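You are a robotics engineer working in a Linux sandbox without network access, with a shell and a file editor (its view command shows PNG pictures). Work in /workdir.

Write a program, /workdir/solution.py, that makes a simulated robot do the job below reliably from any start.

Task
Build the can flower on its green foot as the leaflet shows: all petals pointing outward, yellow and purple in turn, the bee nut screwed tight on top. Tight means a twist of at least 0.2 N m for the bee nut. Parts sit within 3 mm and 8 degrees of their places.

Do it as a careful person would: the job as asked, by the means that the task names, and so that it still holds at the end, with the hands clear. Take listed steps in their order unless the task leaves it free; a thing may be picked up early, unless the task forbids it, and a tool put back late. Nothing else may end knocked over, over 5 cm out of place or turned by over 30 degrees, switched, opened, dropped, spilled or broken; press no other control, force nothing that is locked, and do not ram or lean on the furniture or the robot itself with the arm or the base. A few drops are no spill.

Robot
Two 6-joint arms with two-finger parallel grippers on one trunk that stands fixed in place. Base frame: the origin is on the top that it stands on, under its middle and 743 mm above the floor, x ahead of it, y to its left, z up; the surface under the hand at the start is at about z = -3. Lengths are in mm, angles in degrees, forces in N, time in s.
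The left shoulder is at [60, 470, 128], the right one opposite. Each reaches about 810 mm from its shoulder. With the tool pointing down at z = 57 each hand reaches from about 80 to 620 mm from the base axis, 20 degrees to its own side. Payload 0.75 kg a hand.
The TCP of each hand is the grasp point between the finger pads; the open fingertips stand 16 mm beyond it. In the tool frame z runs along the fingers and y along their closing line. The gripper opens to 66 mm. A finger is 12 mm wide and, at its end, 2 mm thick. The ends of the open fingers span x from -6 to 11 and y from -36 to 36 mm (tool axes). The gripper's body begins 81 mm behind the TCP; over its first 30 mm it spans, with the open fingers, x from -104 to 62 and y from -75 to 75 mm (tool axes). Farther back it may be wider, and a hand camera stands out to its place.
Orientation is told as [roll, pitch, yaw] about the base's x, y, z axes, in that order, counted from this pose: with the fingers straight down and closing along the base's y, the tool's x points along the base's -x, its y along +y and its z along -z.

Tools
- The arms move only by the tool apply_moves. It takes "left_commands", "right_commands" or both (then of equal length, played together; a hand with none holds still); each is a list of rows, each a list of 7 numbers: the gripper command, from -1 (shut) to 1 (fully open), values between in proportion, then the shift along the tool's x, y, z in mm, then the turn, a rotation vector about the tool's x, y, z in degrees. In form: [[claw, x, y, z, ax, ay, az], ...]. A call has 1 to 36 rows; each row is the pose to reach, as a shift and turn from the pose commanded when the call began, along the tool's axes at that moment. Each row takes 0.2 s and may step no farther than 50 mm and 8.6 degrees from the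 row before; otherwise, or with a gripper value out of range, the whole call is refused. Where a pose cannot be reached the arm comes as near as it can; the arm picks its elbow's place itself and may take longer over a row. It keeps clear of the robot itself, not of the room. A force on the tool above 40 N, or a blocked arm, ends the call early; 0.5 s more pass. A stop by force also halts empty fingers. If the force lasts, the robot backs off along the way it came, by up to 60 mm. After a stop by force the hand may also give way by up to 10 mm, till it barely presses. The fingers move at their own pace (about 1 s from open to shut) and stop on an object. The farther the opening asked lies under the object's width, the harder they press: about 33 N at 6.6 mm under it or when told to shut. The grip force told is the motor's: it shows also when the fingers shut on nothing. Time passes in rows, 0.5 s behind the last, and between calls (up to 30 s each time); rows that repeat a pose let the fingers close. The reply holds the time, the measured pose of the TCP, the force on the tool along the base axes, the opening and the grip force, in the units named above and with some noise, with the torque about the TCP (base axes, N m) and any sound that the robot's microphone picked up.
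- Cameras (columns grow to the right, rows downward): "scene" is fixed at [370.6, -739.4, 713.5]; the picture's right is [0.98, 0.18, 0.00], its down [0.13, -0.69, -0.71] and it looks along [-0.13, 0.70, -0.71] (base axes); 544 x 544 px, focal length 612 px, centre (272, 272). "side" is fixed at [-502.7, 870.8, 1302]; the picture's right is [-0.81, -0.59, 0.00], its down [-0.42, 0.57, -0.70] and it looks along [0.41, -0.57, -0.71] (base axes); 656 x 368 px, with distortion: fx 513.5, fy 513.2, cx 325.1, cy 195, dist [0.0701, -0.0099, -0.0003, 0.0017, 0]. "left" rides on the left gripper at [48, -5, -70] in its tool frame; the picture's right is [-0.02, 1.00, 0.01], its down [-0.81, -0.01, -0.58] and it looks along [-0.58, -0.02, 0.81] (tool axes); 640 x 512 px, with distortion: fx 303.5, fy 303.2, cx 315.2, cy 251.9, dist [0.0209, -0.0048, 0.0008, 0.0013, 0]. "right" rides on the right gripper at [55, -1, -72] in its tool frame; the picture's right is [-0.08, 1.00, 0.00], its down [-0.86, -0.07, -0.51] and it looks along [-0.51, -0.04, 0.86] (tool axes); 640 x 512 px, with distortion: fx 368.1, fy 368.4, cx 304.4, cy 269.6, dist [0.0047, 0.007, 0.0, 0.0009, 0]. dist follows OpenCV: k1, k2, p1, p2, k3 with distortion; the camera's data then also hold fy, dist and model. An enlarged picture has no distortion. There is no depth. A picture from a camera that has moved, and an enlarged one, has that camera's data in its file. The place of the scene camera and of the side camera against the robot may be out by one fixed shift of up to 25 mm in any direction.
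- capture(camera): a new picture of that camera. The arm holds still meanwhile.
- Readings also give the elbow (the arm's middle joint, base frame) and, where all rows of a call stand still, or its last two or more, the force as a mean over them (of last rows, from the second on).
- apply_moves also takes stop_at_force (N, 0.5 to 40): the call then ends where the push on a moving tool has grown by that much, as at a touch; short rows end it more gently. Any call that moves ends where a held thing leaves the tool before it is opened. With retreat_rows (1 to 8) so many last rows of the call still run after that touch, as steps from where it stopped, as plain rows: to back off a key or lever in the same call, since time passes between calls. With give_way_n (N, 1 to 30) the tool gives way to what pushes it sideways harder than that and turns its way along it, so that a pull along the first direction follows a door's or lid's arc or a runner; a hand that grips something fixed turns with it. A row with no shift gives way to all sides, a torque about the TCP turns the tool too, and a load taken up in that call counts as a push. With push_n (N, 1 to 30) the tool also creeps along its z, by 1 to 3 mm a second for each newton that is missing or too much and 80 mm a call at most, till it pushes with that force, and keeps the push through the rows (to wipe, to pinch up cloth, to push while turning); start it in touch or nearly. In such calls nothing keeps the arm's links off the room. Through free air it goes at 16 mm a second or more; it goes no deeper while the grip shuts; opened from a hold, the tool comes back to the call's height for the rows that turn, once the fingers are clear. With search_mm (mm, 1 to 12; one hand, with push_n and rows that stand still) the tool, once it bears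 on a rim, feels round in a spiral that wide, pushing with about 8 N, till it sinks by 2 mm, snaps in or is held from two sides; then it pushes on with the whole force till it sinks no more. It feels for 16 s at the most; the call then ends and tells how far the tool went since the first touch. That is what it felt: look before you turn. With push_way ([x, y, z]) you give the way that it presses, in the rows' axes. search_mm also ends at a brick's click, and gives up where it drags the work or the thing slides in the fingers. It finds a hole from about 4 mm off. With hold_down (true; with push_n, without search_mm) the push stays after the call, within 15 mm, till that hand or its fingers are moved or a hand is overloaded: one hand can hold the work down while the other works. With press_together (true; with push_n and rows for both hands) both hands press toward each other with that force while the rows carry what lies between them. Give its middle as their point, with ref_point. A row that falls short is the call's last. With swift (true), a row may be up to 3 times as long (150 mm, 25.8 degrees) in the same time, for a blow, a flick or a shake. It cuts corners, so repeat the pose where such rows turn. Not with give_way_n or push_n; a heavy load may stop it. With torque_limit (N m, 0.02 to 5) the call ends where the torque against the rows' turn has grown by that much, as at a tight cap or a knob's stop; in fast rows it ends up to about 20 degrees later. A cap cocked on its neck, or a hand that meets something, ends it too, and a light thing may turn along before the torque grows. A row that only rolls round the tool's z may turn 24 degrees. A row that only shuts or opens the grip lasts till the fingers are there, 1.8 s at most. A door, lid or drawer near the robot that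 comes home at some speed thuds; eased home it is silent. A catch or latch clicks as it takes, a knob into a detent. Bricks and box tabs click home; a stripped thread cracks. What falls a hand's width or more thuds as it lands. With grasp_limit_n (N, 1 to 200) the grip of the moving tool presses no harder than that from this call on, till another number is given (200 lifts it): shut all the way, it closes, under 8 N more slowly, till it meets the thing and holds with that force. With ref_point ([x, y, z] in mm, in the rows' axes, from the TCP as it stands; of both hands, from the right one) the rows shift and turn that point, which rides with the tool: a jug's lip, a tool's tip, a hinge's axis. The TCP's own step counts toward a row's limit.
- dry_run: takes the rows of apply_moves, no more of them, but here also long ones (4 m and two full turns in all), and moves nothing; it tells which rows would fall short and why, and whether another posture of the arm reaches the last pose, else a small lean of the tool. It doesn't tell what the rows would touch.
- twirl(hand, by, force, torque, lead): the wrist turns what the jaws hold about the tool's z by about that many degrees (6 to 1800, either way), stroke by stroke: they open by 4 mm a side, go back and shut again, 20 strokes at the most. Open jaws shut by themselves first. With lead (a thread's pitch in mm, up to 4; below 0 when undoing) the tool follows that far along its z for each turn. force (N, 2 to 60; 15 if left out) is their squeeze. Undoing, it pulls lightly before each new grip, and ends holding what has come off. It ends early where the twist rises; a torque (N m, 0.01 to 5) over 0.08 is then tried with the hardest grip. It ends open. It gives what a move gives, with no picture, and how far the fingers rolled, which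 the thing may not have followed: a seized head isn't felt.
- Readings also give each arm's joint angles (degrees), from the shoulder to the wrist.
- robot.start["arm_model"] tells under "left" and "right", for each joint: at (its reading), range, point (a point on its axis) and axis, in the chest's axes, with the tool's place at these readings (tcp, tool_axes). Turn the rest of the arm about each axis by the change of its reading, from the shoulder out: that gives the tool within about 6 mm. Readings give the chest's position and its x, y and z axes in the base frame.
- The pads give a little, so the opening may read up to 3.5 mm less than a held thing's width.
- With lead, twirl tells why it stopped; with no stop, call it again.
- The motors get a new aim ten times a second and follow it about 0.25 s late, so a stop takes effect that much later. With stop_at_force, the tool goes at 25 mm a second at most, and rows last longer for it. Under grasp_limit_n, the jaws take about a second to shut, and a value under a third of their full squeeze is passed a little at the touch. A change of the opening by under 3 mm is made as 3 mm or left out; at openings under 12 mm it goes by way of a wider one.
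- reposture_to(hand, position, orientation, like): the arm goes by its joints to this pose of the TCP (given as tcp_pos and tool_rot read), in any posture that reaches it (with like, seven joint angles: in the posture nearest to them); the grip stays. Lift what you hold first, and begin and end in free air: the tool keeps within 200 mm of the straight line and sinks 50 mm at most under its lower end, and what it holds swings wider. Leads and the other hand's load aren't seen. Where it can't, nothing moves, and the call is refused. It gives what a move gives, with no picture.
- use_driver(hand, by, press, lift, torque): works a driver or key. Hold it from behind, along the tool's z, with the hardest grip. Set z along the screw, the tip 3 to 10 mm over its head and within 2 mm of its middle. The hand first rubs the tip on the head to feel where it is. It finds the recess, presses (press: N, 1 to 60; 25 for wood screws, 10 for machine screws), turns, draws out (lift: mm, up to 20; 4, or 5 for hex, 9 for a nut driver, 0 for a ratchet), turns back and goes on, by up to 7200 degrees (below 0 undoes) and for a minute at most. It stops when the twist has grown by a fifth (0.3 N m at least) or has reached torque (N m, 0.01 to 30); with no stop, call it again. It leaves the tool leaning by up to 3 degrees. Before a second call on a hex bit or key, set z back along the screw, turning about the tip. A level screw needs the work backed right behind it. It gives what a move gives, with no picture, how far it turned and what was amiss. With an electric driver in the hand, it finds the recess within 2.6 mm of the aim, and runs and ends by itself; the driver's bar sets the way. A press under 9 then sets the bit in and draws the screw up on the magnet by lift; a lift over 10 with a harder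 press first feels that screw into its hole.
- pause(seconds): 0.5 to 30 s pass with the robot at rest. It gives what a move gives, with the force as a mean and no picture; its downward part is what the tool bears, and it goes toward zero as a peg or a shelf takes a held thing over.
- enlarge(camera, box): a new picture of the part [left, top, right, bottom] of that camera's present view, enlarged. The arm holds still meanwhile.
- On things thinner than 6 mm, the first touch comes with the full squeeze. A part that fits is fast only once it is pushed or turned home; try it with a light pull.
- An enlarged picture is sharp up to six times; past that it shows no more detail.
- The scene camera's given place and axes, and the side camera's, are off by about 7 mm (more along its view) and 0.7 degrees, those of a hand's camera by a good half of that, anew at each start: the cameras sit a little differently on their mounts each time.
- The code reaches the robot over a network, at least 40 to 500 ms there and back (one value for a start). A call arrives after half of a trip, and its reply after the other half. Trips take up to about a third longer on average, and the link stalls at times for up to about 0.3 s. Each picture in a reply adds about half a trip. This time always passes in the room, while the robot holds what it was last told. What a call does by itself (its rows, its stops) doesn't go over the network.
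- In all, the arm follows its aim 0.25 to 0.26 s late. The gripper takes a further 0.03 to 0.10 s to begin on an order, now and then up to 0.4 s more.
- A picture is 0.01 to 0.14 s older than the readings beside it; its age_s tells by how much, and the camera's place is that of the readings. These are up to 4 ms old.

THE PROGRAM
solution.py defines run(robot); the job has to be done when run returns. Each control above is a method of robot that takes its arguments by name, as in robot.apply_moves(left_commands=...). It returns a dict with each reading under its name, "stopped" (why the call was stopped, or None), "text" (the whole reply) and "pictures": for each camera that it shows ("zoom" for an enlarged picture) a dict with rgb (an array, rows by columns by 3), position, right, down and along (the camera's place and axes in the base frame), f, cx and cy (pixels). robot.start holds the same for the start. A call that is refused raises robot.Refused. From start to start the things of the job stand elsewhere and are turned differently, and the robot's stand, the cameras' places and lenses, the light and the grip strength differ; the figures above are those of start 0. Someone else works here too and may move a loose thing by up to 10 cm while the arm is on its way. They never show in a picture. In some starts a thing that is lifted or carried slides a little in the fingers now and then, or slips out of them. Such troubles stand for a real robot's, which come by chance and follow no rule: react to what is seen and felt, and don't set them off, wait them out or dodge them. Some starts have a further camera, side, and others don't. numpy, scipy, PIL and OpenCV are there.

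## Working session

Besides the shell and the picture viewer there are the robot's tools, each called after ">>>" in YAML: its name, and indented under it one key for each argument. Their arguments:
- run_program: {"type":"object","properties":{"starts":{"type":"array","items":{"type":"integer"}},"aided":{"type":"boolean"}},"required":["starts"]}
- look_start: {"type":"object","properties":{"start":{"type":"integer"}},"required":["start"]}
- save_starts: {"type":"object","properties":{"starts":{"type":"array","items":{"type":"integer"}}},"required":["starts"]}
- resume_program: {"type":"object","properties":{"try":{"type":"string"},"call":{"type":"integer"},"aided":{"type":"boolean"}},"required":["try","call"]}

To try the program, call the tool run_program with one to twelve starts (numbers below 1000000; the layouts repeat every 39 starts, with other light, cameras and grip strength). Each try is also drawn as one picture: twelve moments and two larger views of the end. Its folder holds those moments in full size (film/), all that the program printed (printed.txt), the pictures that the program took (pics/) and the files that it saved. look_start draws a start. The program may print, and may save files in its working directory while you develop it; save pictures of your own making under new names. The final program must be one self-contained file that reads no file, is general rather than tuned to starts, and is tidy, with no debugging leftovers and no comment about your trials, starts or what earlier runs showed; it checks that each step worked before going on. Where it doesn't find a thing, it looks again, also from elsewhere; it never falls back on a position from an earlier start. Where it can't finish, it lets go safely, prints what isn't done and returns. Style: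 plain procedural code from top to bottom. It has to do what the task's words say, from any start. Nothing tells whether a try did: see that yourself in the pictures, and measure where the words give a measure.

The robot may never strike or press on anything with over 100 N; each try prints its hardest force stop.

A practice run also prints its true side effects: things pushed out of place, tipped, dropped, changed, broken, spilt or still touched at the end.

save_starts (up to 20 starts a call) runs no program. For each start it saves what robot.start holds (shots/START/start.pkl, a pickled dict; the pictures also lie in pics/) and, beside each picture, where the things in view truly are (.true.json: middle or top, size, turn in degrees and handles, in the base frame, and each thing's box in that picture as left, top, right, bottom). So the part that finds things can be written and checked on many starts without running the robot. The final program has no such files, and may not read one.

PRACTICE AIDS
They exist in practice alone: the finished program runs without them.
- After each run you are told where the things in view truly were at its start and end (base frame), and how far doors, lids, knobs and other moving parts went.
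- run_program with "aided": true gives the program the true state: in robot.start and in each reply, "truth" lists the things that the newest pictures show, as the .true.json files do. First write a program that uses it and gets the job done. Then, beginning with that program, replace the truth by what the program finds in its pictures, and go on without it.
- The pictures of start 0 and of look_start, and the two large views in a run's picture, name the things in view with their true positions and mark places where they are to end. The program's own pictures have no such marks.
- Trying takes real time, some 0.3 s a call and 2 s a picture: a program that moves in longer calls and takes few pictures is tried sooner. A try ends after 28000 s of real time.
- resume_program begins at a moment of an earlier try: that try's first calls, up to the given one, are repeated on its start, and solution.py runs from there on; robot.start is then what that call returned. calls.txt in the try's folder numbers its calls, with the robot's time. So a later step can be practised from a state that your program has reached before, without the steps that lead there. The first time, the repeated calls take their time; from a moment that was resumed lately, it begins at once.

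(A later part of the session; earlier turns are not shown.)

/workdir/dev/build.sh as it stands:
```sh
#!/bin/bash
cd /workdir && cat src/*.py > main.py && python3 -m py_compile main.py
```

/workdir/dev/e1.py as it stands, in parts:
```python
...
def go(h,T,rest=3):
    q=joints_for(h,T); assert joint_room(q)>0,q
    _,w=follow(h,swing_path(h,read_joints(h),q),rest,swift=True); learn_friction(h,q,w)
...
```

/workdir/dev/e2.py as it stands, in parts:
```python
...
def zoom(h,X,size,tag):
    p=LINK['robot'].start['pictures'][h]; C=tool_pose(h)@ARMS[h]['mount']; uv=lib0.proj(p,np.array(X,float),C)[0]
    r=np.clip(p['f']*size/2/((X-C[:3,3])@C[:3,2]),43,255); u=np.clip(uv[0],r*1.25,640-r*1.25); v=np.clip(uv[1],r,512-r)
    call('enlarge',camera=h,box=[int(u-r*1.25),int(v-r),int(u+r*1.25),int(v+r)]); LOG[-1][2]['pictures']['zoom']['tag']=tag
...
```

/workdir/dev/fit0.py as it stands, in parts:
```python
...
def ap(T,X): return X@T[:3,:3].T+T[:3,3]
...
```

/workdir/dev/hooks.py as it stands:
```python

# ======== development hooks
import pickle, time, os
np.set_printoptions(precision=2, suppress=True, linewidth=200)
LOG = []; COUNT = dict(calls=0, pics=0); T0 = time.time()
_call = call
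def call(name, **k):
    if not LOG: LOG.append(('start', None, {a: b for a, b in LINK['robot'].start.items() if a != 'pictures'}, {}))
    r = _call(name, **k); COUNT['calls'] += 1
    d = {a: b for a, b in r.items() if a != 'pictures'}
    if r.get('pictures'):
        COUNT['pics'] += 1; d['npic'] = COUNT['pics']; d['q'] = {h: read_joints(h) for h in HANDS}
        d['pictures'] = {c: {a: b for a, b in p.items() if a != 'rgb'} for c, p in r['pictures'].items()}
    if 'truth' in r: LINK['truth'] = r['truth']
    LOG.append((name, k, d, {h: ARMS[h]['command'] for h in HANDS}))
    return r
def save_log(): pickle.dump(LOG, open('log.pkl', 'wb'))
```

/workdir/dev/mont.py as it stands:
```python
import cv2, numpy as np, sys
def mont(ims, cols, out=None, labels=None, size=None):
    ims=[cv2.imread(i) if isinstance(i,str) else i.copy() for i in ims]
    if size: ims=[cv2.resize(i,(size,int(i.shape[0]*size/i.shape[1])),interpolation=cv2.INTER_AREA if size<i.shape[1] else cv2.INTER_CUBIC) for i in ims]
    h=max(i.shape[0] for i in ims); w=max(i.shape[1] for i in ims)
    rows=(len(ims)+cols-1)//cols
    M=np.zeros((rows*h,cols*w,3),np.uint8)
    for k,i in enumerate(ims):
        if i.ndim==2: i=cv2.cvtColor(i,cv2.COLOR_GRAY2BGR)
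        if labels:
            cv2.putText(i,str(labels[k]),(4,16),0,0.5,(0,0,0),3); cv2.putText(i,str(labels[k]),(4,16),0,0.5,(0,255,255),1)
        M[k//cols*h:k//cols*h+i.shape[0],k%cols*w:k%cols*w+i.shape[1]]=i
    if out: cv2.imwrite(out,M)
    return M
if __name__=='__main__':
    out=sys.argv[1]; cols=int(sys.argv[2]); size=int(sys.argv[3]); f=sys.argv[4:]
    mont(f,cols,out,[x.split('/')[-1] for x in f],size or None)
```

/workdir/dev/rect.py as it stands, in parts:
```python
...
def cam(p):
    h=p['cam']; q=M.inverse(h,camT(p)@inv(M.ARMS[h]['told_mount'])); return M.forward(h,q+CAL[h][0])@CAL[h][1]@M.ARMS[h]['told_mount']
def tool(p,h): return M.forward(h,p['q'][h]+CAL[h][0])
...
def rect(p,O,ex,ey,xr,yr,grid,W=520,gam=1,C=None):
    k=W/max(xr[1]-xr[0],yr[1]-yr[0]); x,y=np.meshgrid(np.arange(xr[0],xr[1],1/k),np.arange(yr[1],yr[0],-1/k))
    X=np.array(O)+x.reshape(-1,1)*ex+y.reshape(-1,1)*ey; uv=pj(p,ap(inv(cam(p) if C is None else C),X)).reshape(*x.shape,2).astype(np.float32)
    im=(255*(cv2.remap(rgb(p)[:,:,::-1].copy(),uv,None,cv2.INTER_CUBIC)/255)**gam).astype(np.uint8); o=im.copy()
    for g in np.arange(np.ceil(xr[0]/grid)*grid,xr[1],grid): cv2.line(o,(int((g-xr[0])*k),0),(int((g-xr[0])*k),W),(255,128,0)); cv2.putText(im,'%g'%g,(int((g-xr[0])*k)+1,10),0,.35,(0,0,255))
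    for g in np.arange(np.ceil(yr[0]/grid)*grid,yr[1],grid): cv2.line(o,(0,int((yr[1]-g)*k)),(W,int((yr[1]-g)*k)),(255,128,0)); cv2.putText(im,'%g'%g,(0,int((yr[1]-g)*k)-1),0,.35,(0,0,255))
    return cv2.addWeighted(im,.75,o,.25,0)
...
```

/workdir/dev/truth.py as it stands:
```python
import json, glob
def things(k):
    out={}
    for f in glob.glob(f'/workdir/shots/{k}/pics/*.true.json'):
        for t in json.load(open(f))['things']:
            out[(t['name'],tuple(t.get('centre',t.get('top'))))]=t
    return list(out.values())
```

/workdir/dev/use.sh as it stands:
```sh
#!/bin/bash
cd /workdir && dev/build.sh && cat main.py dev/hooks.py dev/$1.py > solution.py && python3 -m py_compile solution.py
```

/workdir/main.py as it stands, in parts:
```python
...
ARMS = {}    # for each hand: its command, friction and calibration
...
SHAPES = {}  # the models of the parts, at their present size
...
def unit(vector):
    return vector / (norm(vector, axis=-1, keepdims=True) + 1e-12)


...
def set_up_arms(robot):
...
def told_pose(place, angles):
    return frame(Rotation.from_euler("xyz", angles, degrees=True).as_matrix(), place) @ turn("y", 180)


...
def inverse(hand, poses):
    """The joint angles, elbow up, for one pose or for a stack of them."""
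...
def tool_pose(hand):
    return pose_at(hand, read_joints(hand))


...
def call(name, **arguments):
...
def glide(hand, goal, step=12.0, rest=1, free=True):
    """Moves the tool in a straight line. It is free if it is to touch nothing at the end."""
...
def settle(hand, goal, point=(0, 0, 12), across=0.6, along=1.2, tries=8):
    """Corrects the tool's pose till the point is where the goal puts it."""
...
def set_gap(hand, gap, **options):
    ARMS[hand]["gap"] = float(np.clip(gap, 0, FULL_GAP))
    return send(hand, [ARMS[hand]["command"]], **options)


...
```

View /workdir/view/a.png

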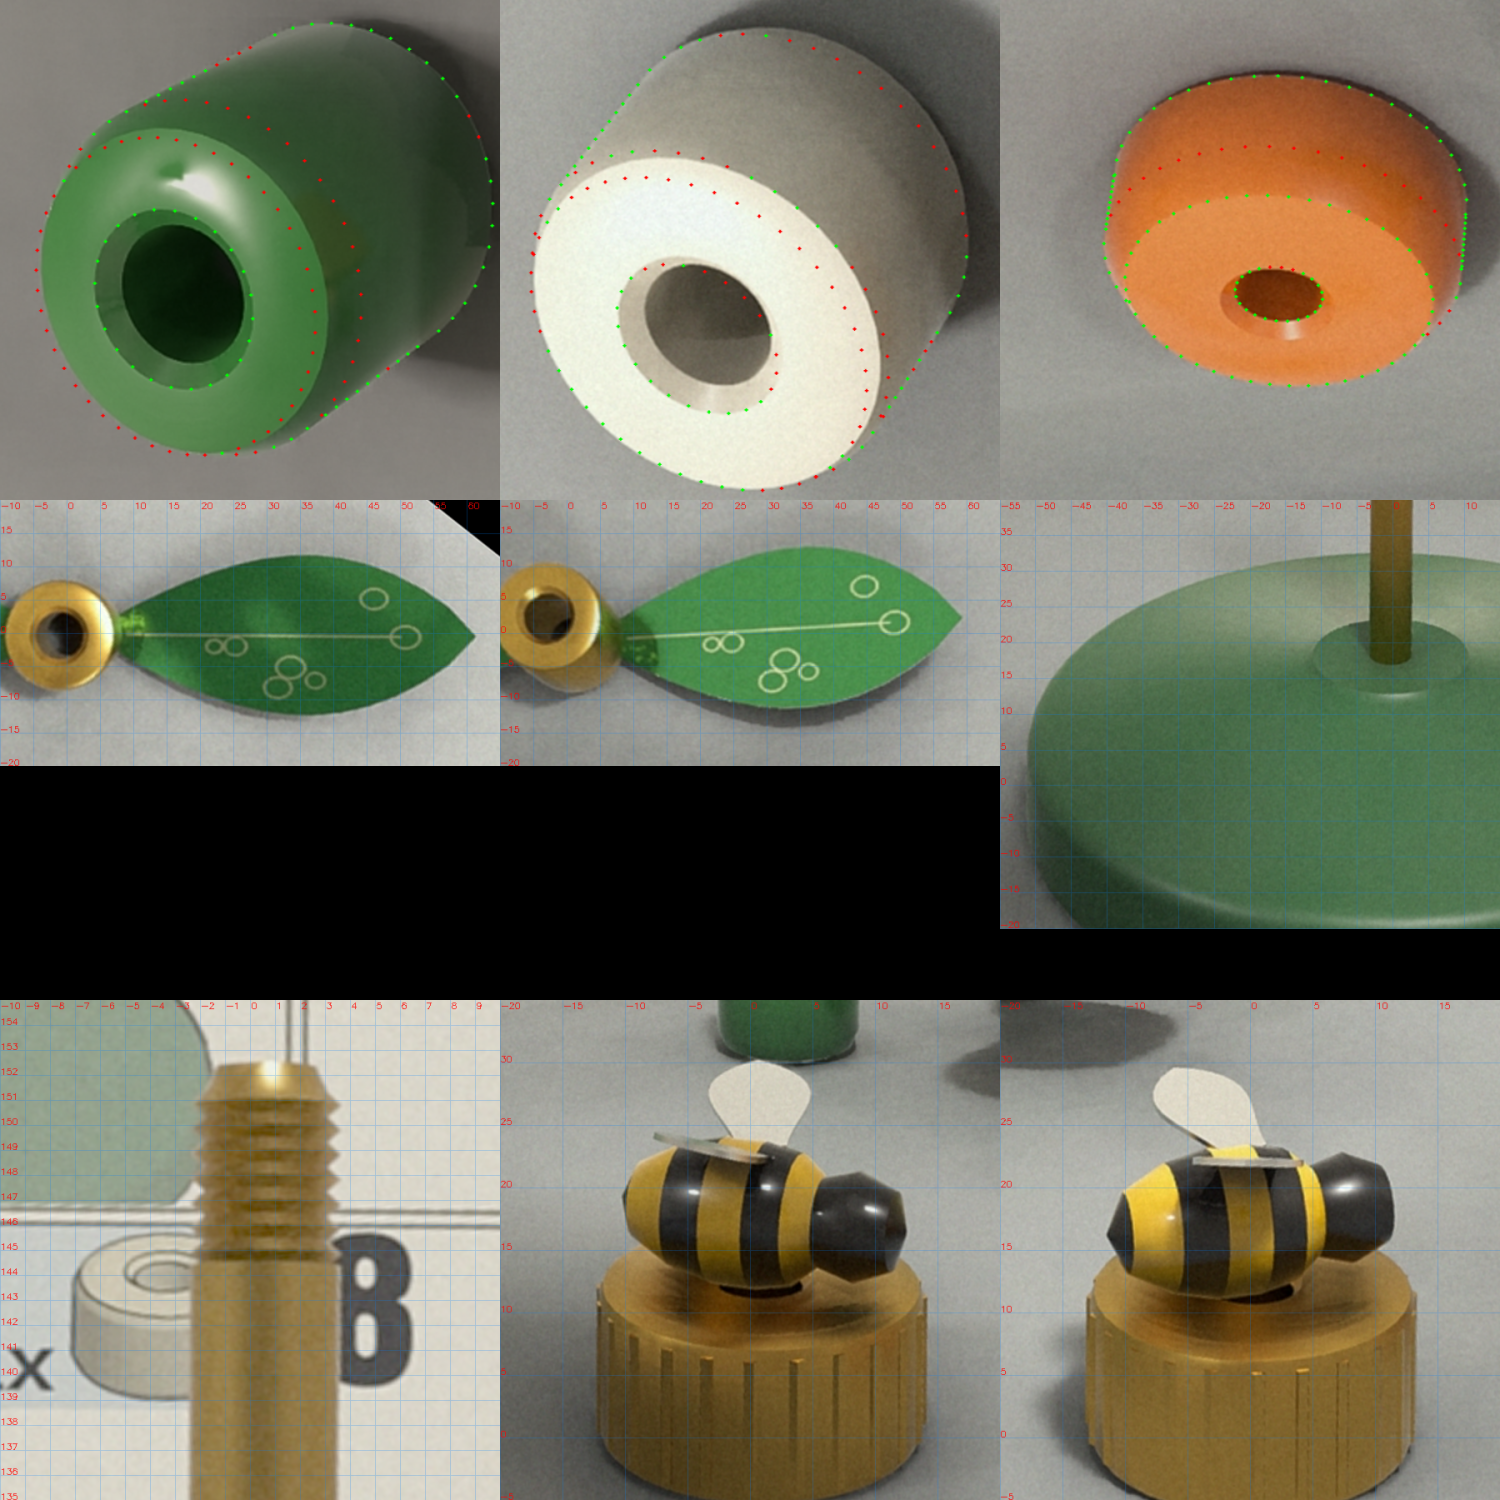

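```bash
cd /workdir/dev
python3 -c "
from truth import *
for t in sorted(things(1),key=lambda t:t['name']): print({k:v for k,v in t.items() if k!='box'})
" | cut -c1-170
```

```text
{'name': 'domed bead', 'centre': [499.0, 371.0, 5.0], 'size': [27.0, 27.0, 12.0], 'yaw': -84.0, 'tilt': 0, 'foot_top_z': [-1.0, 10.0]}
{'name': 'flower foot', 'centre': [383.0, 240.0, 73.0], 'size': [97.0, 97.0, 148.0], 'yaw': -94.0, 'tilt': 0, 'foot_top_z': [-1.0, 147.0]}
{'name': 'large petal', 'centre': [223.0, -149.0, 1.0], 'size': [66.0, 35.0, 25.0], 'yaw': -68.0, 'tilt': 23, 'foot_top_z': [-24.0, 25.0]}
{'name': 'large petal', 'centre': [259.0, 235.0, 1.0], 'size': [66.0, 35.0, 25.0], 'yaw': 53.0, 'tilt': 23, 'foot_top_z': [-24.0, 25.0]}
{'name': 'large petal', 'centre': [86.0, 66.0, 1.0], 'size': [66.0, 35.0, 25.0], 'yaw': -32.0, 'tilt': 23, 'foot_top_z': [-24.0, 25.0]}
{'name': 'large petal', 'centre': [489.0, -116.0, 1.0], 'size': [66.0, 35.0, 25.0], 'yaw': 12.0, 'tilt': 23, 'foot_top_z': [-24.0, 25.0]}
{'name': 'large petal', 'centre': [384.0, 33.0, 1.0], 'size': [66.0, 35.0, 25.0], 'yaw': 45.0, 'tilt': 23, 'foot_top_z': [-24.0, 25.0]}
{'name': 'large petal', 'centre': [362.0, -95.0, 1.0], 'size': [66.0, 35.0, 25.0], 'yaw': -5.0, 'tilt': 23, 'foot_top_z': [-24.0, 25.0]}
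{'name': 'large slotted disc', 'centre': [282.0, 61.0, 10.0], 'size': [81.0, 81.0, 21.0], 'yaw': 6.0, 'tilt': 0, 'foot_top_z': [-1.0, 20.0]}
{'name': 'long stem bead', 'centre': [190.0, -42.0, 10.0], 'size': [17.0, 17.0, 21.0], 'yaw': 39.0, 'tilt': 0, 'foot_top_z': [-1.0, 20.0]}
{'name': 'long stem bead', 'centre': [401.0, 143.0, 10.0], 'size': [17.0, 17.0, 21.0], 'yaw': -24.0, 'tilt': 0, 'foot_top_z': [-1.0, 20.0]}
{'name': 'pair of leaves', 'centre': [338.0, 381.0, 5.0], 'size': [117.0, 23.0, 12.0], 'yaw': -178.0, 'tilt': 0, 'foot_top_z': [-1.0, 10.0]}
{'name': 'small petal', 'centre': [270.0, 517.0, 9.0], 'size': [49.0, 28.0, 21.0], 'yaw': 102.0, 'tilt': 0, 'foot_top_z': [-1.0, 20.0]}
{'name': 'small petal', 'centre': [405.0, 570.0, 9.0], 'size': [49.0, 28.0, 21.0], 'yaw': 48.0, 'tilt': 0, 'foot_top_z': [-1.0, 20.0]}
{'name': 'small slotted disc', 'centre': [139.0, 231.0, 10.0], 'size': [70.0, 70.0, 21.0], 'yaw': 94.0, 'tilt': 0, 'foot_top_z': [-1.0, 20.0]}
{'name': 'spacer bead', 'centre': [233.0, 445.0, 6.0], 'size': [19.0, 19.0, 14.0], 'yaw': 99.0, 'tilt': 0, 'foot_top_z': [-1.0, 12.0]}
```

View /workdir/shots/1/pics/000_scene.png

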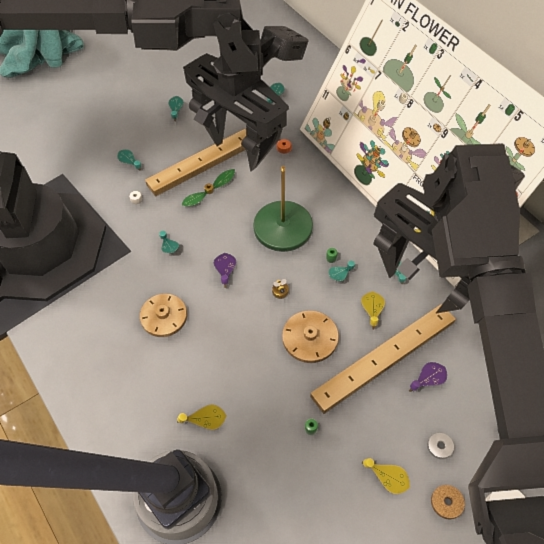

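```bash
cd /workdir && cat > dev/e3.py <<'EOF'
exec(open('/workdir/dev/e2.py').read().split('\ndef run')[0])
def st(h,tag):
    r=call('pause',seconds=.5); print(tag,tool_pose(h)[:3,3],r[h+'_ft_force'],r[h+'_ft_torque'],r[h+'_finger_gap'],r[h+'_gripper_force'],r['t'])
def run(robot):
    set_up_arms(robot)
    for h,(o,m) in pickle.load(open('/workdir/dev/cal1.pkl','rb')).items(): ARMS[h].update(offsets=o,mount=m@ARMS[h]['told_mount'])
    try:
        h='left'; P=lambda x,y,z,a=-50: told_pose([x,y,z],[0,0,a])
        go(h,P(386.6,241.4,190)); settle(h,P(386.6,241.4,190)); set_gap(h,30); glide(h,P(386.6,241.4,128)); settle(h,P(386.6,241.4,128)); st(h,'at')
        call('capture',camera=h)
        print(set_gap(h,0)['text']); st(h,'shut'); zoom(h,tool_pose(h)[:3,3],60,'a')
        for z in (135,145,160,180): glide(h,P(386.6,241.4,z),free=False); st(h,'up')
        call('capture',camera='scene'); zoom(h,tool_pose(h)[:3,3],60,'a')
        glide(h,P(175,115,180),step=20,free=False); st(h,'moved')
        for z in (160,145,140,135,130,126): glide(h,P(175,115,z),free=False); st(h,'down')
        for a in (-40,-30,-20,-30,-40,-50): glide(h,P(175,115,126,a),free=False); st(h,'turn'); print([t for t in call('capture',camera='scene')['truth'] if 'foot' in t['name']])
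        set_gap(h,30); st(h,'open')
        for a in (-40,-30,-40,-50): glide(h,P(175,115,126,a),free=False); st(h,'turn')
        glide(h,P(175,115,200)); go(h,P(330,400,220))
    finally: save_log()
EOF
dev/use.sh e3
```

```text
(no output)
```

>>> run_program:
  starts: [1]
  aided: true

```text
start 1: the program ran to its end; ended at 70 s after 70 calls; force stops 0; side effects: none; picture: runs/013_start1/film.png
truly, at the start (base frame, mm): flower foot middle [383.0, 240.0, 73.0], turned -94.0 degrees; long stem bead middle [190.0, -42.0, 10.0], turned 39.0 degrees; pair of leaves middle [338.0, 381.0, 5.0], turned -178.0 degrees; long stem bead middle [401.0, 143.0, 10.0], turned -24.0 degrees; large slotted disc middle [282.0, 61.0, 10.0], turned 6.0 degrees; spacer bead middle [233.0, 445.0, 6.0], turned 99.0 degrees; small slotted disc middle [139.0, 231.0, 10.0], turned 94.0 degrees; domed bead middle [499.0, 371.0, 5.0], turned -84.0 degrees; large petal middle [223.0, -149.0, 1.0], turned -68.0 degrees; large petal middle [259.0, 235.0, 1.0], turned 53.0 degrees; large petal middle [86.0, 66.0, 1.0], turned -32.0 degrees; large petal middle [489.0, -116.0, 1.0], turned 12.0 degrees; large petal middle [384.0, 33.0, 1.0], turned 45.0 degrees; large petal middle [362.0, -95.0, 1.0], turned -5.0 degrees; small petal middle [270.0, 517.0, 9.0], turned 102.0 degrees; small petal middle [405.0, 570.0, 9.0], turned 48.0 degrees
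truly, at the end (base frame, mm): flower foot middle [170.0, 116.0, 73.0], turned -95.0 degrees; long stem bead middle [190.0, -42.0, 10.0], turned 39.0 degrees; pair of leaves middle [338.0, 381.0, 5.0], turned -178.0 degrees; long stem bead middle [401.0, 143.0, 10.0], turned -24.0 degrees; large slotted disc middle [282.0, 61.0, 10.0], turned 6.0 degrees; spacer bead middle [233.0, 445.0, 6.0], turned 99.0 degrees; small slotted disc middle [139.0, 231.0, 10.0], turned 94.0 degrees; domed bead middle [499.0, 371.0, 5.0], turned -84.0 degrees; large petal middle [223.0, -149.0, 1.0], turned -68.0 degrees; large petal middle [259.0, 235.0, 1.0], turned 53.0 degrees; large petal middle [86.0, 66.0, 1.0], turned -32.0 degrees; large petal middle [489.0, -116.0, 1.0], turned 12.0 degrees; large petal middle [384.0, 33.0, 1.0], turned 45.0 degrees; large petal middle [362.0, -95.0, 1.0], turned -5.0 degrees; small petal middle [270.0, 517.0, 9.0], turned 102.0 degrees; small petal middle [405.0, 570.0, 9.0], turned 48.0 degrees
 [0.7, -0.7, -16.2] [-0.19, -0.19, -0.01] 5.5 29.2 18.8
up [385.12 243.15 151.59] [3.6, -1.3, -14.6] [-0.03, -0.21, -0.07] 5.5 29.0 21.0
up [385.76 243.03 169.86] [3.8, -2.5, -14.4] [-0.16, -0.19, 0.01] 5.5 28.8 23.4
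moved [176.12 116.95 175.32] [-3.0, 10.5, -11.5] [-0.29, -0.02, -0.01] 5.5 29.2 28.0
down [176.19 117.19 154.23] [0.5, -1.0, -3.8] [0.28, 0.05, -0.01] 5.5 29.2 30.2
down [175.06 117.37 141.29] [-1.0, 0.7, -2.3] [0.29, -0.02, -0.03] 5.5 29.3 32.2
down [175.07 118.02 137.78] [2.3, -6.4, -5.4] [0.22, 0.08, 0.01] 5.5 28.4 34.2
down [174.8  118.66 130.39] [0.8, 0.0, -2.7] [0.24, 0.11, -0.02] 5.5 28.9 36.2
down [175.4  116.3  128.51] [-0.4, 2.4, -3.8] [0.28, 0.04, -0.01] 5.5 29.2 38.2
down [175.93 116.1  127.92] [1.9, -3.1, 12.4] [0.32, 0.14, -0.01] 5.5 28.8 40.2
turn [176.04 115.92 127.83] [0.9, -3.2, 10.8] [0.29, 0.1, -0.03] 5.5 28.8 42.4
[{'name': 'flower foot', 'centre': [170.0, 116.0, 73.0], 'size': [97.0, 97.0, 148.0], 'yaw': -95.0, 'tilt': 0, 'foot_top_z': [-1.0, 147.0]}]
turn [176.15 115.83 127.71] [0.7, -2.3, 9.1] [0.27, 0.07, -0.07] 5.5 29.2 44.7
[{'name': 'flower foot', 'centre': [170.0, 116.0, 73.0], 'size': [97.0, 97.0, 148.0], 'yaw': -95.0, 'tilt': 0, 'foot_top_z': [-1.0, 147.0]}]
turn [176.25 115.83 127.61] [-0.2, 4.1, 3.1] [-0.09, 0.0, -0.07] 5.5 29.4 47.0
[{'name': 'flower foot', 'centre': [170.0, 116.0, 73.0], 'size': [97.0, 97.0, 148.0], 'yaw': -95.0, 'tilt': 0, 'foot_top_z': [-1.0, 147.0]}]
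turn [176.36 115.72 127.53] [1.3, -4.0, 8.4] [0.3, 0.11, 0.06] 5.5 29.0 49.3
[{'name': 'flower foot', 'centre': [170.0, 116.0, 73.0], 'size': [97.0, 97.0, 148.0], 'yaw': -95.0, 'tilt': 0, 'foot_top_z': [-1.0, 147.0]}]
turn [176.54 115.65 127.78] [1.3, -1.1, 4.1] [0.13, 0.16, 0.12] 5.5 28.8 51.6
[{'name': 'flower foot', 'centre': [170.0, 116.0, 73.0], 'size': [97.0, 97.0, 148.0], 'yaw': -95.0, 'tilt': 0, 'foot_top_z': [-1.0, 147.0]}]
turn [176.56 115.63 127.71] [0.5, 1.3, 4.8] [0.01, 0.07, 0.04] 5.5 29.3 54.0
[{'name': 'flower foot', 'centre': [170.0, 116.0, 73.0], 'size': [97.0, 97.0, 148.0], 'yaw': -95.0, 'tilt': 0, 'foot_top_z': [-1.0, 147.0]}]
open [176.18 115.64 125.63] [1.3, -3.4, 3.9] [0.26, -0.01, -0.01] 29.5 0.0 56.0
turn [175.42 116.72 125.73] [-1.1, 5.4, -1.5] [-0.26, -0.02, -0.02] 29.5 0.1 58.2
turn [175.7  114.63 125.54] [-1.7, 7.4, -2.5] [-0.22, -0.16, -0.12] 29.5 0.0 60.5
turn [176.03 116.33 127.98] [2.7, -8.0, -1.1] [-0.05, 0.12, 0.07] 29.5 0.2 62.7
turn [174.98 115.2  127.35] [-0.4, 1.1, 2.5] [0.08, -0.08, -0.05] 29.5 0.1 65.0
```

```bash
cd /workdir && head -30 runs/013_start1/printed.txt | cut -c1-200; ls runs/013_start1/pics | grep png; python3 dev/mont.py view/a.png 4 400 $(ls runs/013_start1/pics/*.png | grep -v 000_ | head -4)
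```

```text
at [386.02 241.35 126.74] [2.5, -2.6, 0.4] [-0.04, 0.02, 0.01] 30.0 0.0 12.2
t: 13.4
left_tcp_pos: [385.8, 241.2, 128.5]
left_tool_rot: [2.3, 1.1, -55.3]
left_ft_force: [2.5, -2.4, -0.4]
left_mean force: [2.77, -1.99, 0.23]
left_ft_torque: [0.1, -0.17, -0.06]
left_finger_gap: 5.6
left_gripper_force: 29.1
left_joint angles: [36.4, 10.2, 0.0, 96.2, -2.6, 74.0, -18.3]
left_elbow: [150.1, 404.2, 413.2]
right_tcp_pos: [350.1, -43.4, 211.4]
right_tool_rot: [-0.8, 0.5, -0.1]
right_ft_force: [8.5, 11.4, 7.6]
right_mean force: [7.3, 10.6, 6.43]
right_ft_torque: [-0.23, 0.25, 0.02]
right_finger_gap: 66.0
right_gripper_force: 0.1
right_joint angles: [55.8, 37.8, 0.0, 36.3, 0.0, 106.9, 55.8]
right_elbow: [190.1, -279.1, 329.2]
left joints allow a turn about the tool's z of: [150.0, -190.0]
chest position: [0.0, -0.0, 128.1]
chest axes: [[1.0, 0.0, -0.0001], [0.0, 1.0, 0.0], [0.0001, 0.0, 1.0]]
shut [386.52 242.72 127.12] [2.8, -1.0, 0.0] [0.09, -0.17, -0.04] 5.5 29.2 14.5
up [384.52 243.55 129.45] [-1.1, 0.2, -14.5] [-0.24, -0.19, -0.01] 5.5 29.1 16.6
up [385.41 243.67 138.11] [0.7, -0.7, -16.2] [-0.19, -0.19, -0.01] 5.5 29.2 18.8
up [385.12 243.15 151.59] [3.6, -1.3, -14.6] [-0.03, -0.21, -0.07] 5.5 29.0 21.0
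up [385.76 243.03 169.86] [3.8, -2.5, -14.4] [-0.16, -0.19, 0.01] 5.5 28.8 23.4
moved [176.12 116.95 175.32] [-3.0, 10.5, -11.5] [-0.29, -0.02, -0.01] 5.5 29.2 28.0
down [176.19 117.19 154.23] [0.5, -1.0, -3.8] [0.28, 0.05, -0.01] 5.5 29.2 30.2
000_left.png
000_right.png
000_scene.png
000_side.png
015_left.png
018_zoom.png
029_scene.png
030_zoom.png
050_scene.png
053_scene.png
056_scene.png
059_scene.png
062_scene.png
065_scene.png
```

View /workdir/view/a.png

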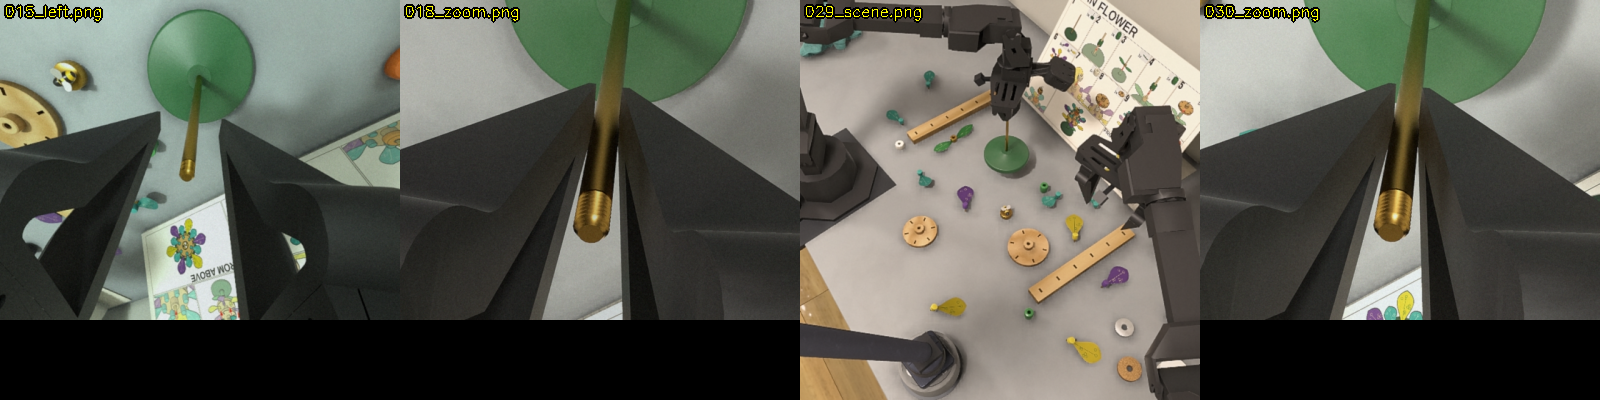

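```bash
cd /workdir/dev && export OMP_NUM_THREADS=1 && cat > b6.py <<'EOF'
from rect import *
L=pickle.load(open('../runs/013_start1/log.pkl','rb')); h='left'; z0=None
for n,k,d,c in L:
    if n=='apply_moves':
        q=np.array(d[h+'_joint angles'])[J]; qc=M.inverse(h,c[h]); print(d['t'],d[h+'_tcp_pos'],d[h+'_finger_gap'],d[h+'_ft_force'],(q-qc))
EOF
python3 b6.py
```

```text
2.0 [386.3, 240.3, 189.2] 66.0 [-8.5, 5.1, -4.3] [ -1.6   13.36 -11.8   -2.7   -0.06 -56.8 ]
2.7 [385.5, 241.1, 190.3] 66.0 [11.2, -7.0, 2.1] [ 0.08 -0.33 -0.    0.04  0.84 -0.28]
3.5 [385.4, 241.2, 190.5] 66.0 [8.1, -6.8, 0.4] [-0.25  1.46 -0.89  0.18  1.21 -0.37]
4.2 [385.9, 240.8, 191.6] 66.0 [10.1, -6.6, 2.8] [-0.22  1.23 -0.7   0.02  0.78 -0.74]
5.4 [386.0, 240.7, 191.4] 30.0 [10.6, -7.0, 3.1] [-0.23  1.36 -0.78 -0.04  0.91 -0.43]
7.3 [383.6, 239.7, 127.8] 30.0 [0.6, -0.7, 3.9] [  0.07   3.76   8.42  -0.04 -10.09  -0.03]
8.1 [384.0, 239.4, 127.9] 30.0 [-0.7, -0.3, -1.4] [ 0.08 -0.03 -0.59 -0.01  0.96 -0.17]
8.8 [385.2, 239.1, 128.8] 30.0 [-5.4, 3.8, -3.3] [ 0.26  0.55  0.08 -0.09  0.83  0.07]
9.6 [386.8, 239.0, 131.2] 30.0 [-6.8, 4.3, -2.9] [ 0.31  0.19 -0.19 -0.15  0.82  0.1 ]
10.4 [386.6, 239.2, 130.4] 30.0 [4.6, -4.2, 3.2] [ 0.4   0.44  0.01 -0.11  0.62 -0.24]
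11.1 [385.6, 239.6, 128.5] 30.0 [5.9, -5.0, 1.7] [ 0.16  0.59 -0.47  0.24  0.94 -0.17]
13.4 [385.8, 241.2, 128.5] 5.6 [2.5, -2.4, -0.4] [ 0.06  0.7  -0.58  0.21  0.8  -0.52]
15.5 [383.9, 242.1, 130.9] 5.6 [-0.3, 1.2, -13.3] [ 0.16  0.7  -0.98 -0.09  2.1  -0.42]
17.7 [384.8, 242.3, 139.6] 5.5 [1.4, -0.5, -15.1] [-0.12  1.82 -1.14  0.09  2.78 -0.68]
19.9 [384.4, 242.0, 152.9] 5.5 [2.5, -2.2, -15.6] [-0.12  1.79 -1.61  0.27  3.48 -0.58]
22.3 [385.2, 241.9, 171.4] 5.5 [3.6, -2.0, -14.6] [-0.12  1.98 -2.59 -0.02  4.36 -0.74]
26.9 [175.6, 116.6, 176.9] 5.5 [-3.1, 10.9, -10.8] [36.8  -2.83  6.49  0.24 -0.5  36.48]
29.1 [175.6, 116.7, 155.8] 5.5 [0.7, -0.9, -4.2] [-0.18  1.14  3.46  0.19 -3.17 -0.54]
31.1 [174.4, 116.8, 142.8] 5.5 [0.8, 0.0, -4.1] [-0.08  0.87  1.75  0.21 -1.62 -0.64]
33.1 [174.4, 117.4, 139.3] 5.5 [2.7, -6.4, -5.1] [-0.08  0.21  0.35 -0.01  0.34 -0.22]
35.1 [174.1, 118.0, 131.9] 5.5 [0.2, -1.1, -3.0] [-0.08  1.41  0.78  0.15 -0.14 -0.75]
37.1 [174.6, 115.6, 130.0] 5.5 [-0.6, 1.5, -4.9] [-0.08  0.29  0.12 -0.01  0.08 -0.52]
39.1 [175.1, 115.4, 129.5] 5.6 [1.9, -3.1, 12.2] [-0.18  0.02  0.27  0.04  0.69 -0.84]
41.4 [175.2, 115.2, 129.3] 5.5 [1.2, -2.8, 10.0] [-0.18 -0.32 -0.81  0.04  1.32  9.06]
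43.6 [175.3, 115.1, 129.2] 5.5 [0.8, -2.4, 9.7] [-0.18 -0.32 -0.71  0.07  1.22  8.76]
46.0 [175.4, 115.1, 129.1] 5.5 [-0.4, 3.5, 2.7] [-0.18 -0.32 -0.71  0.06  1.12  8.86]
48.2 [175.5, 115.0, 129.0] 5.5 [0.4, -1.4, 8.3] [ -0.28  -0.32  -0.47   0.13   1.12 -10.64]
50.5 [175.7, 114.9, 129.2] 5.5 [0.6, 0.1, 3.4] [-0.18 -0.32 -0.42 -0.12  1.02 -9.87]
52.9 [175.7, 114.9, 129.2] 5.6 [0.6, 1.1, 4.9] [-0.18 -0.32 -0.49  0.12  1.02 -9.57]
55.0 [175.3, 114.9, 127.1] 29.5 [1.4, -2.4, 3.7] [-0.18 -0.22 -0.18 -0.02  0.6  -0.27]
57.2 [174.6, 116.0, 127.2] 29.5 [-0.4, 5.8, -1.6] [-0.08 -0.22 -0.28 -0.02  1.1  10.03]
59.5 [174.8, 114.1, 127.2] 29.5 [-1.4, 7.7, -2.8] [-0.08 -0.12  0.07  0.03  0.38  9.26]
61.7 [175.2, 115.6, 129.5] 29.5 [2.4, -8.4, -2.5] [ -0.08  -0.32  -0.03  -0.16   1.22 -10.44]
64.0 [174.1, 114.5, 128.8] 29.5 [-1.0, 1.2, 2.2] [ -0.07   0.97  -0.39   0.32   0.68 -10.57]
67.2 [175.4, 116.3, 203.9] 29.5 [0.2, -2.7, -4.8] [ -0.15  -3.22 -11.25  -0.02  14.82  -0.37]
70.1 [332.0, 403.3, 222.9] 29.5 [7.3, -2.2, 2.1] [-57.68 -16.6   15.66   0.14   2.49 -58.24]
```

```bash
cd /workdir/dev
export OMP_NUM_THREADS=1 && cat > b7.py <<'EOF'
from truth import *
import numpy as np
for k in range(39):
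    T=things(k); f=[t for t in T if 'foot' in t['name']][0]['centre']; d=lambda c,s: np.hypot(c[0]-60,c[1]-470*s)
    s=1 if f[1]>0 else -1
    print(k,f[:2],int(d(f,s)),int(d(f,-s)),'far:',[(t['name'][:1]+t['name'].split()[-1][:2],int(d(t['centre'],s))) for t in T if d(t['centre'],s)>600],'near',sorted(int(np.hypot(t['centre'][0]-f[0],t['centre'][1]-f[1])) for t in T)[1:4], 'max',int(max(min(d(t['centre'],1),d(t['centre'],-1)) for t in T)))
EOF
python3 b7.py | tr -d "'" | sed 's/\.0//g; s/, /,/g'
```

```text
0 [148,49] 430 526 far: [(ple,605),(ldi,749),(sbe,627),(dbe,928),(lpe,637),(lpe,842),(lpe,702),(lpe,775),(spe,691)] near [88,103,150] max 563
1 [383,240] 396 780 far: [(lpe,640),(lpe,726),(lpe,640)] near [98,124,148] max 556
2 [290,106] 430 620 far: [(sdi,619),(lpe,827),(lpe,662),(lpe,757),(lpe,763),(lpe,643)] near [109,136,138] max 554
3 [234,51] 453 549 far: [(ldi,619),(dbe,669),(lpe,875),(lpe,755),(lpe,801),(lpe,744),(spe,633)] near [104,111,119] max 633
4 [298,56] 477 577 far: [(ldi,609),(sbe,734),(lpe,802),(lpe,752),(lpe,652),(lpe,820)] near [104,115,134] max 590
5 [301,-7] 521 534 far: [(lbe,851),(sbe,633),(sdi,704),(spe,653)] near [114,145,145] max 563
6 [304,9] 521 537 far: [(lbe,790),(sdi,703),(lpe,703),(lpe,807),(lpe,766),(lpe,849),(spe,602)] near [81,89,125] max 602
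7 [319,-37] 504 569 far: [(sbe,623),(sdi,646),(lpe,672),(spe,614)] near [97,99,113] max 597
8 [330,31] 515 569 far: [(sdi,647),(dbe,819),(lpe,761),(lpe,790),(lpe,668),(lpe,862),(lpe,627)] near [89,94,131] max 527
9 [349,-6] 546 556 far: [(lbe,706),(ple,732),(lbe,749),(sdi,626),(dbe,670),(spe,809),(spe,682)] near [126,138,140] max 546
10 [302,-41] 492 565 far: [(ple,631),(ldi,782),(spe,660)] near [107,131,139] max 586
11 [289,24] 501 544 far: [(lbe,735),(ple,618),(lbe,649),(ldi,703),(sbe,624),(lpe,823),(lpe,630),(lpe,896),(lpe,789),(lpe,956)] near [135,138,179] max 557
12 [303,162] 392 677 far: [(lbe,763),(ldi,621),(dbe,687),(lpe,610),(lpe,683)] near [100,112,129] max 560
13 [328,-21] 522 559 far: [(ple,634),(ldi,665),(spe,778),(spe,850)] near [90,130,140] max 611
14 [274,45] 475 557 far: [(lbe,685),(ldi,647),(lpe,774),(lpe,658),(lpe,787),(lpe,833)] near [113,120,129] max 569
15 [363,-35] 530 588 far: [(lbe,750),(ple,602),(sbe,690),(sdi,618),(spe,905),(spe,648)] near [100,107,120] max 602
16 [308,66] 474 590 far: [(lbe,610),(sbe,637),(dbe,701),(lpe,612),(lpe,874),(lpe,766),(lpe,757),(lpe,834)] near [106,121,138] max 541
17 [276,-6] 511 522 far: [(lbe,630),(ple,667),(lbe,876),(sdi,749),(dbe,802),(spe,845)] near [103,107,127] max 528
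18 [352,19] 537 569 far: [(ldi,658),(dbe,680),(lpe,803),(lpe,708),(lpe,820),(lpe,890)] near [142,145,150] max 547
19 [169,148] 339 627 far: [(dbe,884),(lpe,797),(lpe,830),(lpe,674),(lpe,667),(lpe,780)] near [110,158,198] max 582
20 [341,109] 457 643 far: [(lbe,638),(ldi,601),(dbe,735),(lpe,838),(lpe,699),(lpe,735)] near [91,107,115] max 627
21 [283,115] 419 626 far: [(lbe,606),(lpe,695),(lpe,757),(lpe,737),(lpe,655),(lpe,748),(lpe,826)] near [122,151,154] max 555
22 [348,81] 484 621 far: [(sdi,626),(dbe,682),(lpe,808),(lpe,715),(lpe,775)] near [99,121,136] max 577
23 [272,11] 505 525 far: [(lbe,614),(ple,737),(lbe,760),(ldi,747),(sbe,604),(dbe,946),(lpe,816),(lpe,761),(lpe,686),(lpe,991),(lpe,836),(lpe,915),(spe,654)] near [152,179,188] max 604
24 [211,85] 413 575 far: [(ple,612),(lbe,734),(sdi,621),(lpe,756),(lpe,819),(lpe,949)] near [157,167,168] max 612
25 [334,-116] 447 646 far: [(lbe,651),(lbe,682),(sbe,616),(spe,873),(spe,713)] near [106,118,128] max 574
26 [314,30] 508 560 far: [(ldi,645),(dbe,784),(lpe,729),(lpe,679),(lpe,933),(lpe,628),(lpe,819)] near [105,136,139] max 584
27 [335,-16] 530 558 far: [(lbe,606),(sdi,751),(dbe,671),(spe,732),(spe,732)] near [85,89,121] max 588
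28 [340,56] 499 595 far: [(ple,633),(ldi,600),(lpe,632),(lpe,635),(lpe,853),(lpe,861),(lpe,742),(lpe,837)] near [92,98,100] max 578
29 [378,0] 567 567 far: [(lbe,648),(ldi,636),(spe,722)] near [80,107,114] max 582
30 [308,-5] 527 535 far: [(lbe,661),(spe,789),(spe,663)] near [75,104,137] max 571
31 [342,34] 519 577 far: [(ldi,685),(lpe,698),(lpe,831),(lpe,869),(lpe,666),(lpe,892)] near [80,110,111] max 599
32 [97,103] 368 574 far: [(ldi,625),(lpe,658),(lpe,706),(lpe,929),(lpe,772)] near [84,122,140] max 535
33 [304,-20] 511 547 far: [(lbe,606),(lbe,635),(ldi,716),(dbe,702),(spe,658)] near [106,126,136] max 606
34 [245,-44] 464 546 far: [(lbe,848),(lbe,708),(sdi,633),(dbe,617)] near [81,101,135] max 592
35 [337,33] 517 574 far: [(ple,631),(sdi,666),(lpe,651),(lpe,735),(lpe,638),(lpe,847),(lpe,864)] near [114,150,153] max 631
36 [311,-9] 524 540 far: [(ple,616),(spe,801),(spe,656)] near [117,136,144] max 611
37 [294,-9] 516 533 far: [(ple,630),(sbe,867),(sdi,649),(spe,885)] near [99,137,146] max 589
38 [343,281] 340 802 far: [(lpe,720),(lpe,702)] near [112,122,124] max 684
```

```bash
cd /workdir/dev && export OMP_NUM_THREADS=1 && cat > b8.py <<'EOF'
from rect import *
ims=[]
for i,g,s in ((35,66,-1),(36,66,1),(37,40,-1),(38,40,1)):
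    p=Z12[i]; T=tool(p,'right'); g=p['read']['right_finger_gap']; print(g)
    ims.append(rect(p,ap(T,np.array([[0,s*g/2,0]]))[0],T[:3,0],T[:3,2],(-20,20),(-15,25),5,W=400,gam=.5))
for i in (42,44,46,48):
    p=Z12[i]; T=tool(p,'left'); d=M.unit(np.cross(T[:3,3]-cam(p)[:3,3],T[:3,2])); print(d@T[:3,:3])
    ims.append(rect(p,T[:3,3],d,T[:3,2],(-35,35),(-45,25),5,W=400,gam=.5))
mont(ims,4,'../view/a.png')
EOF
python3 b8.py
```

```text
66.0
66.0
40.0
40.0
[ 1.    0.01 -0.  ]
[ 0.7   0.72 -0.  ]
[-0.01  1.    0.  ]
[ 0. -1.  0.]
```

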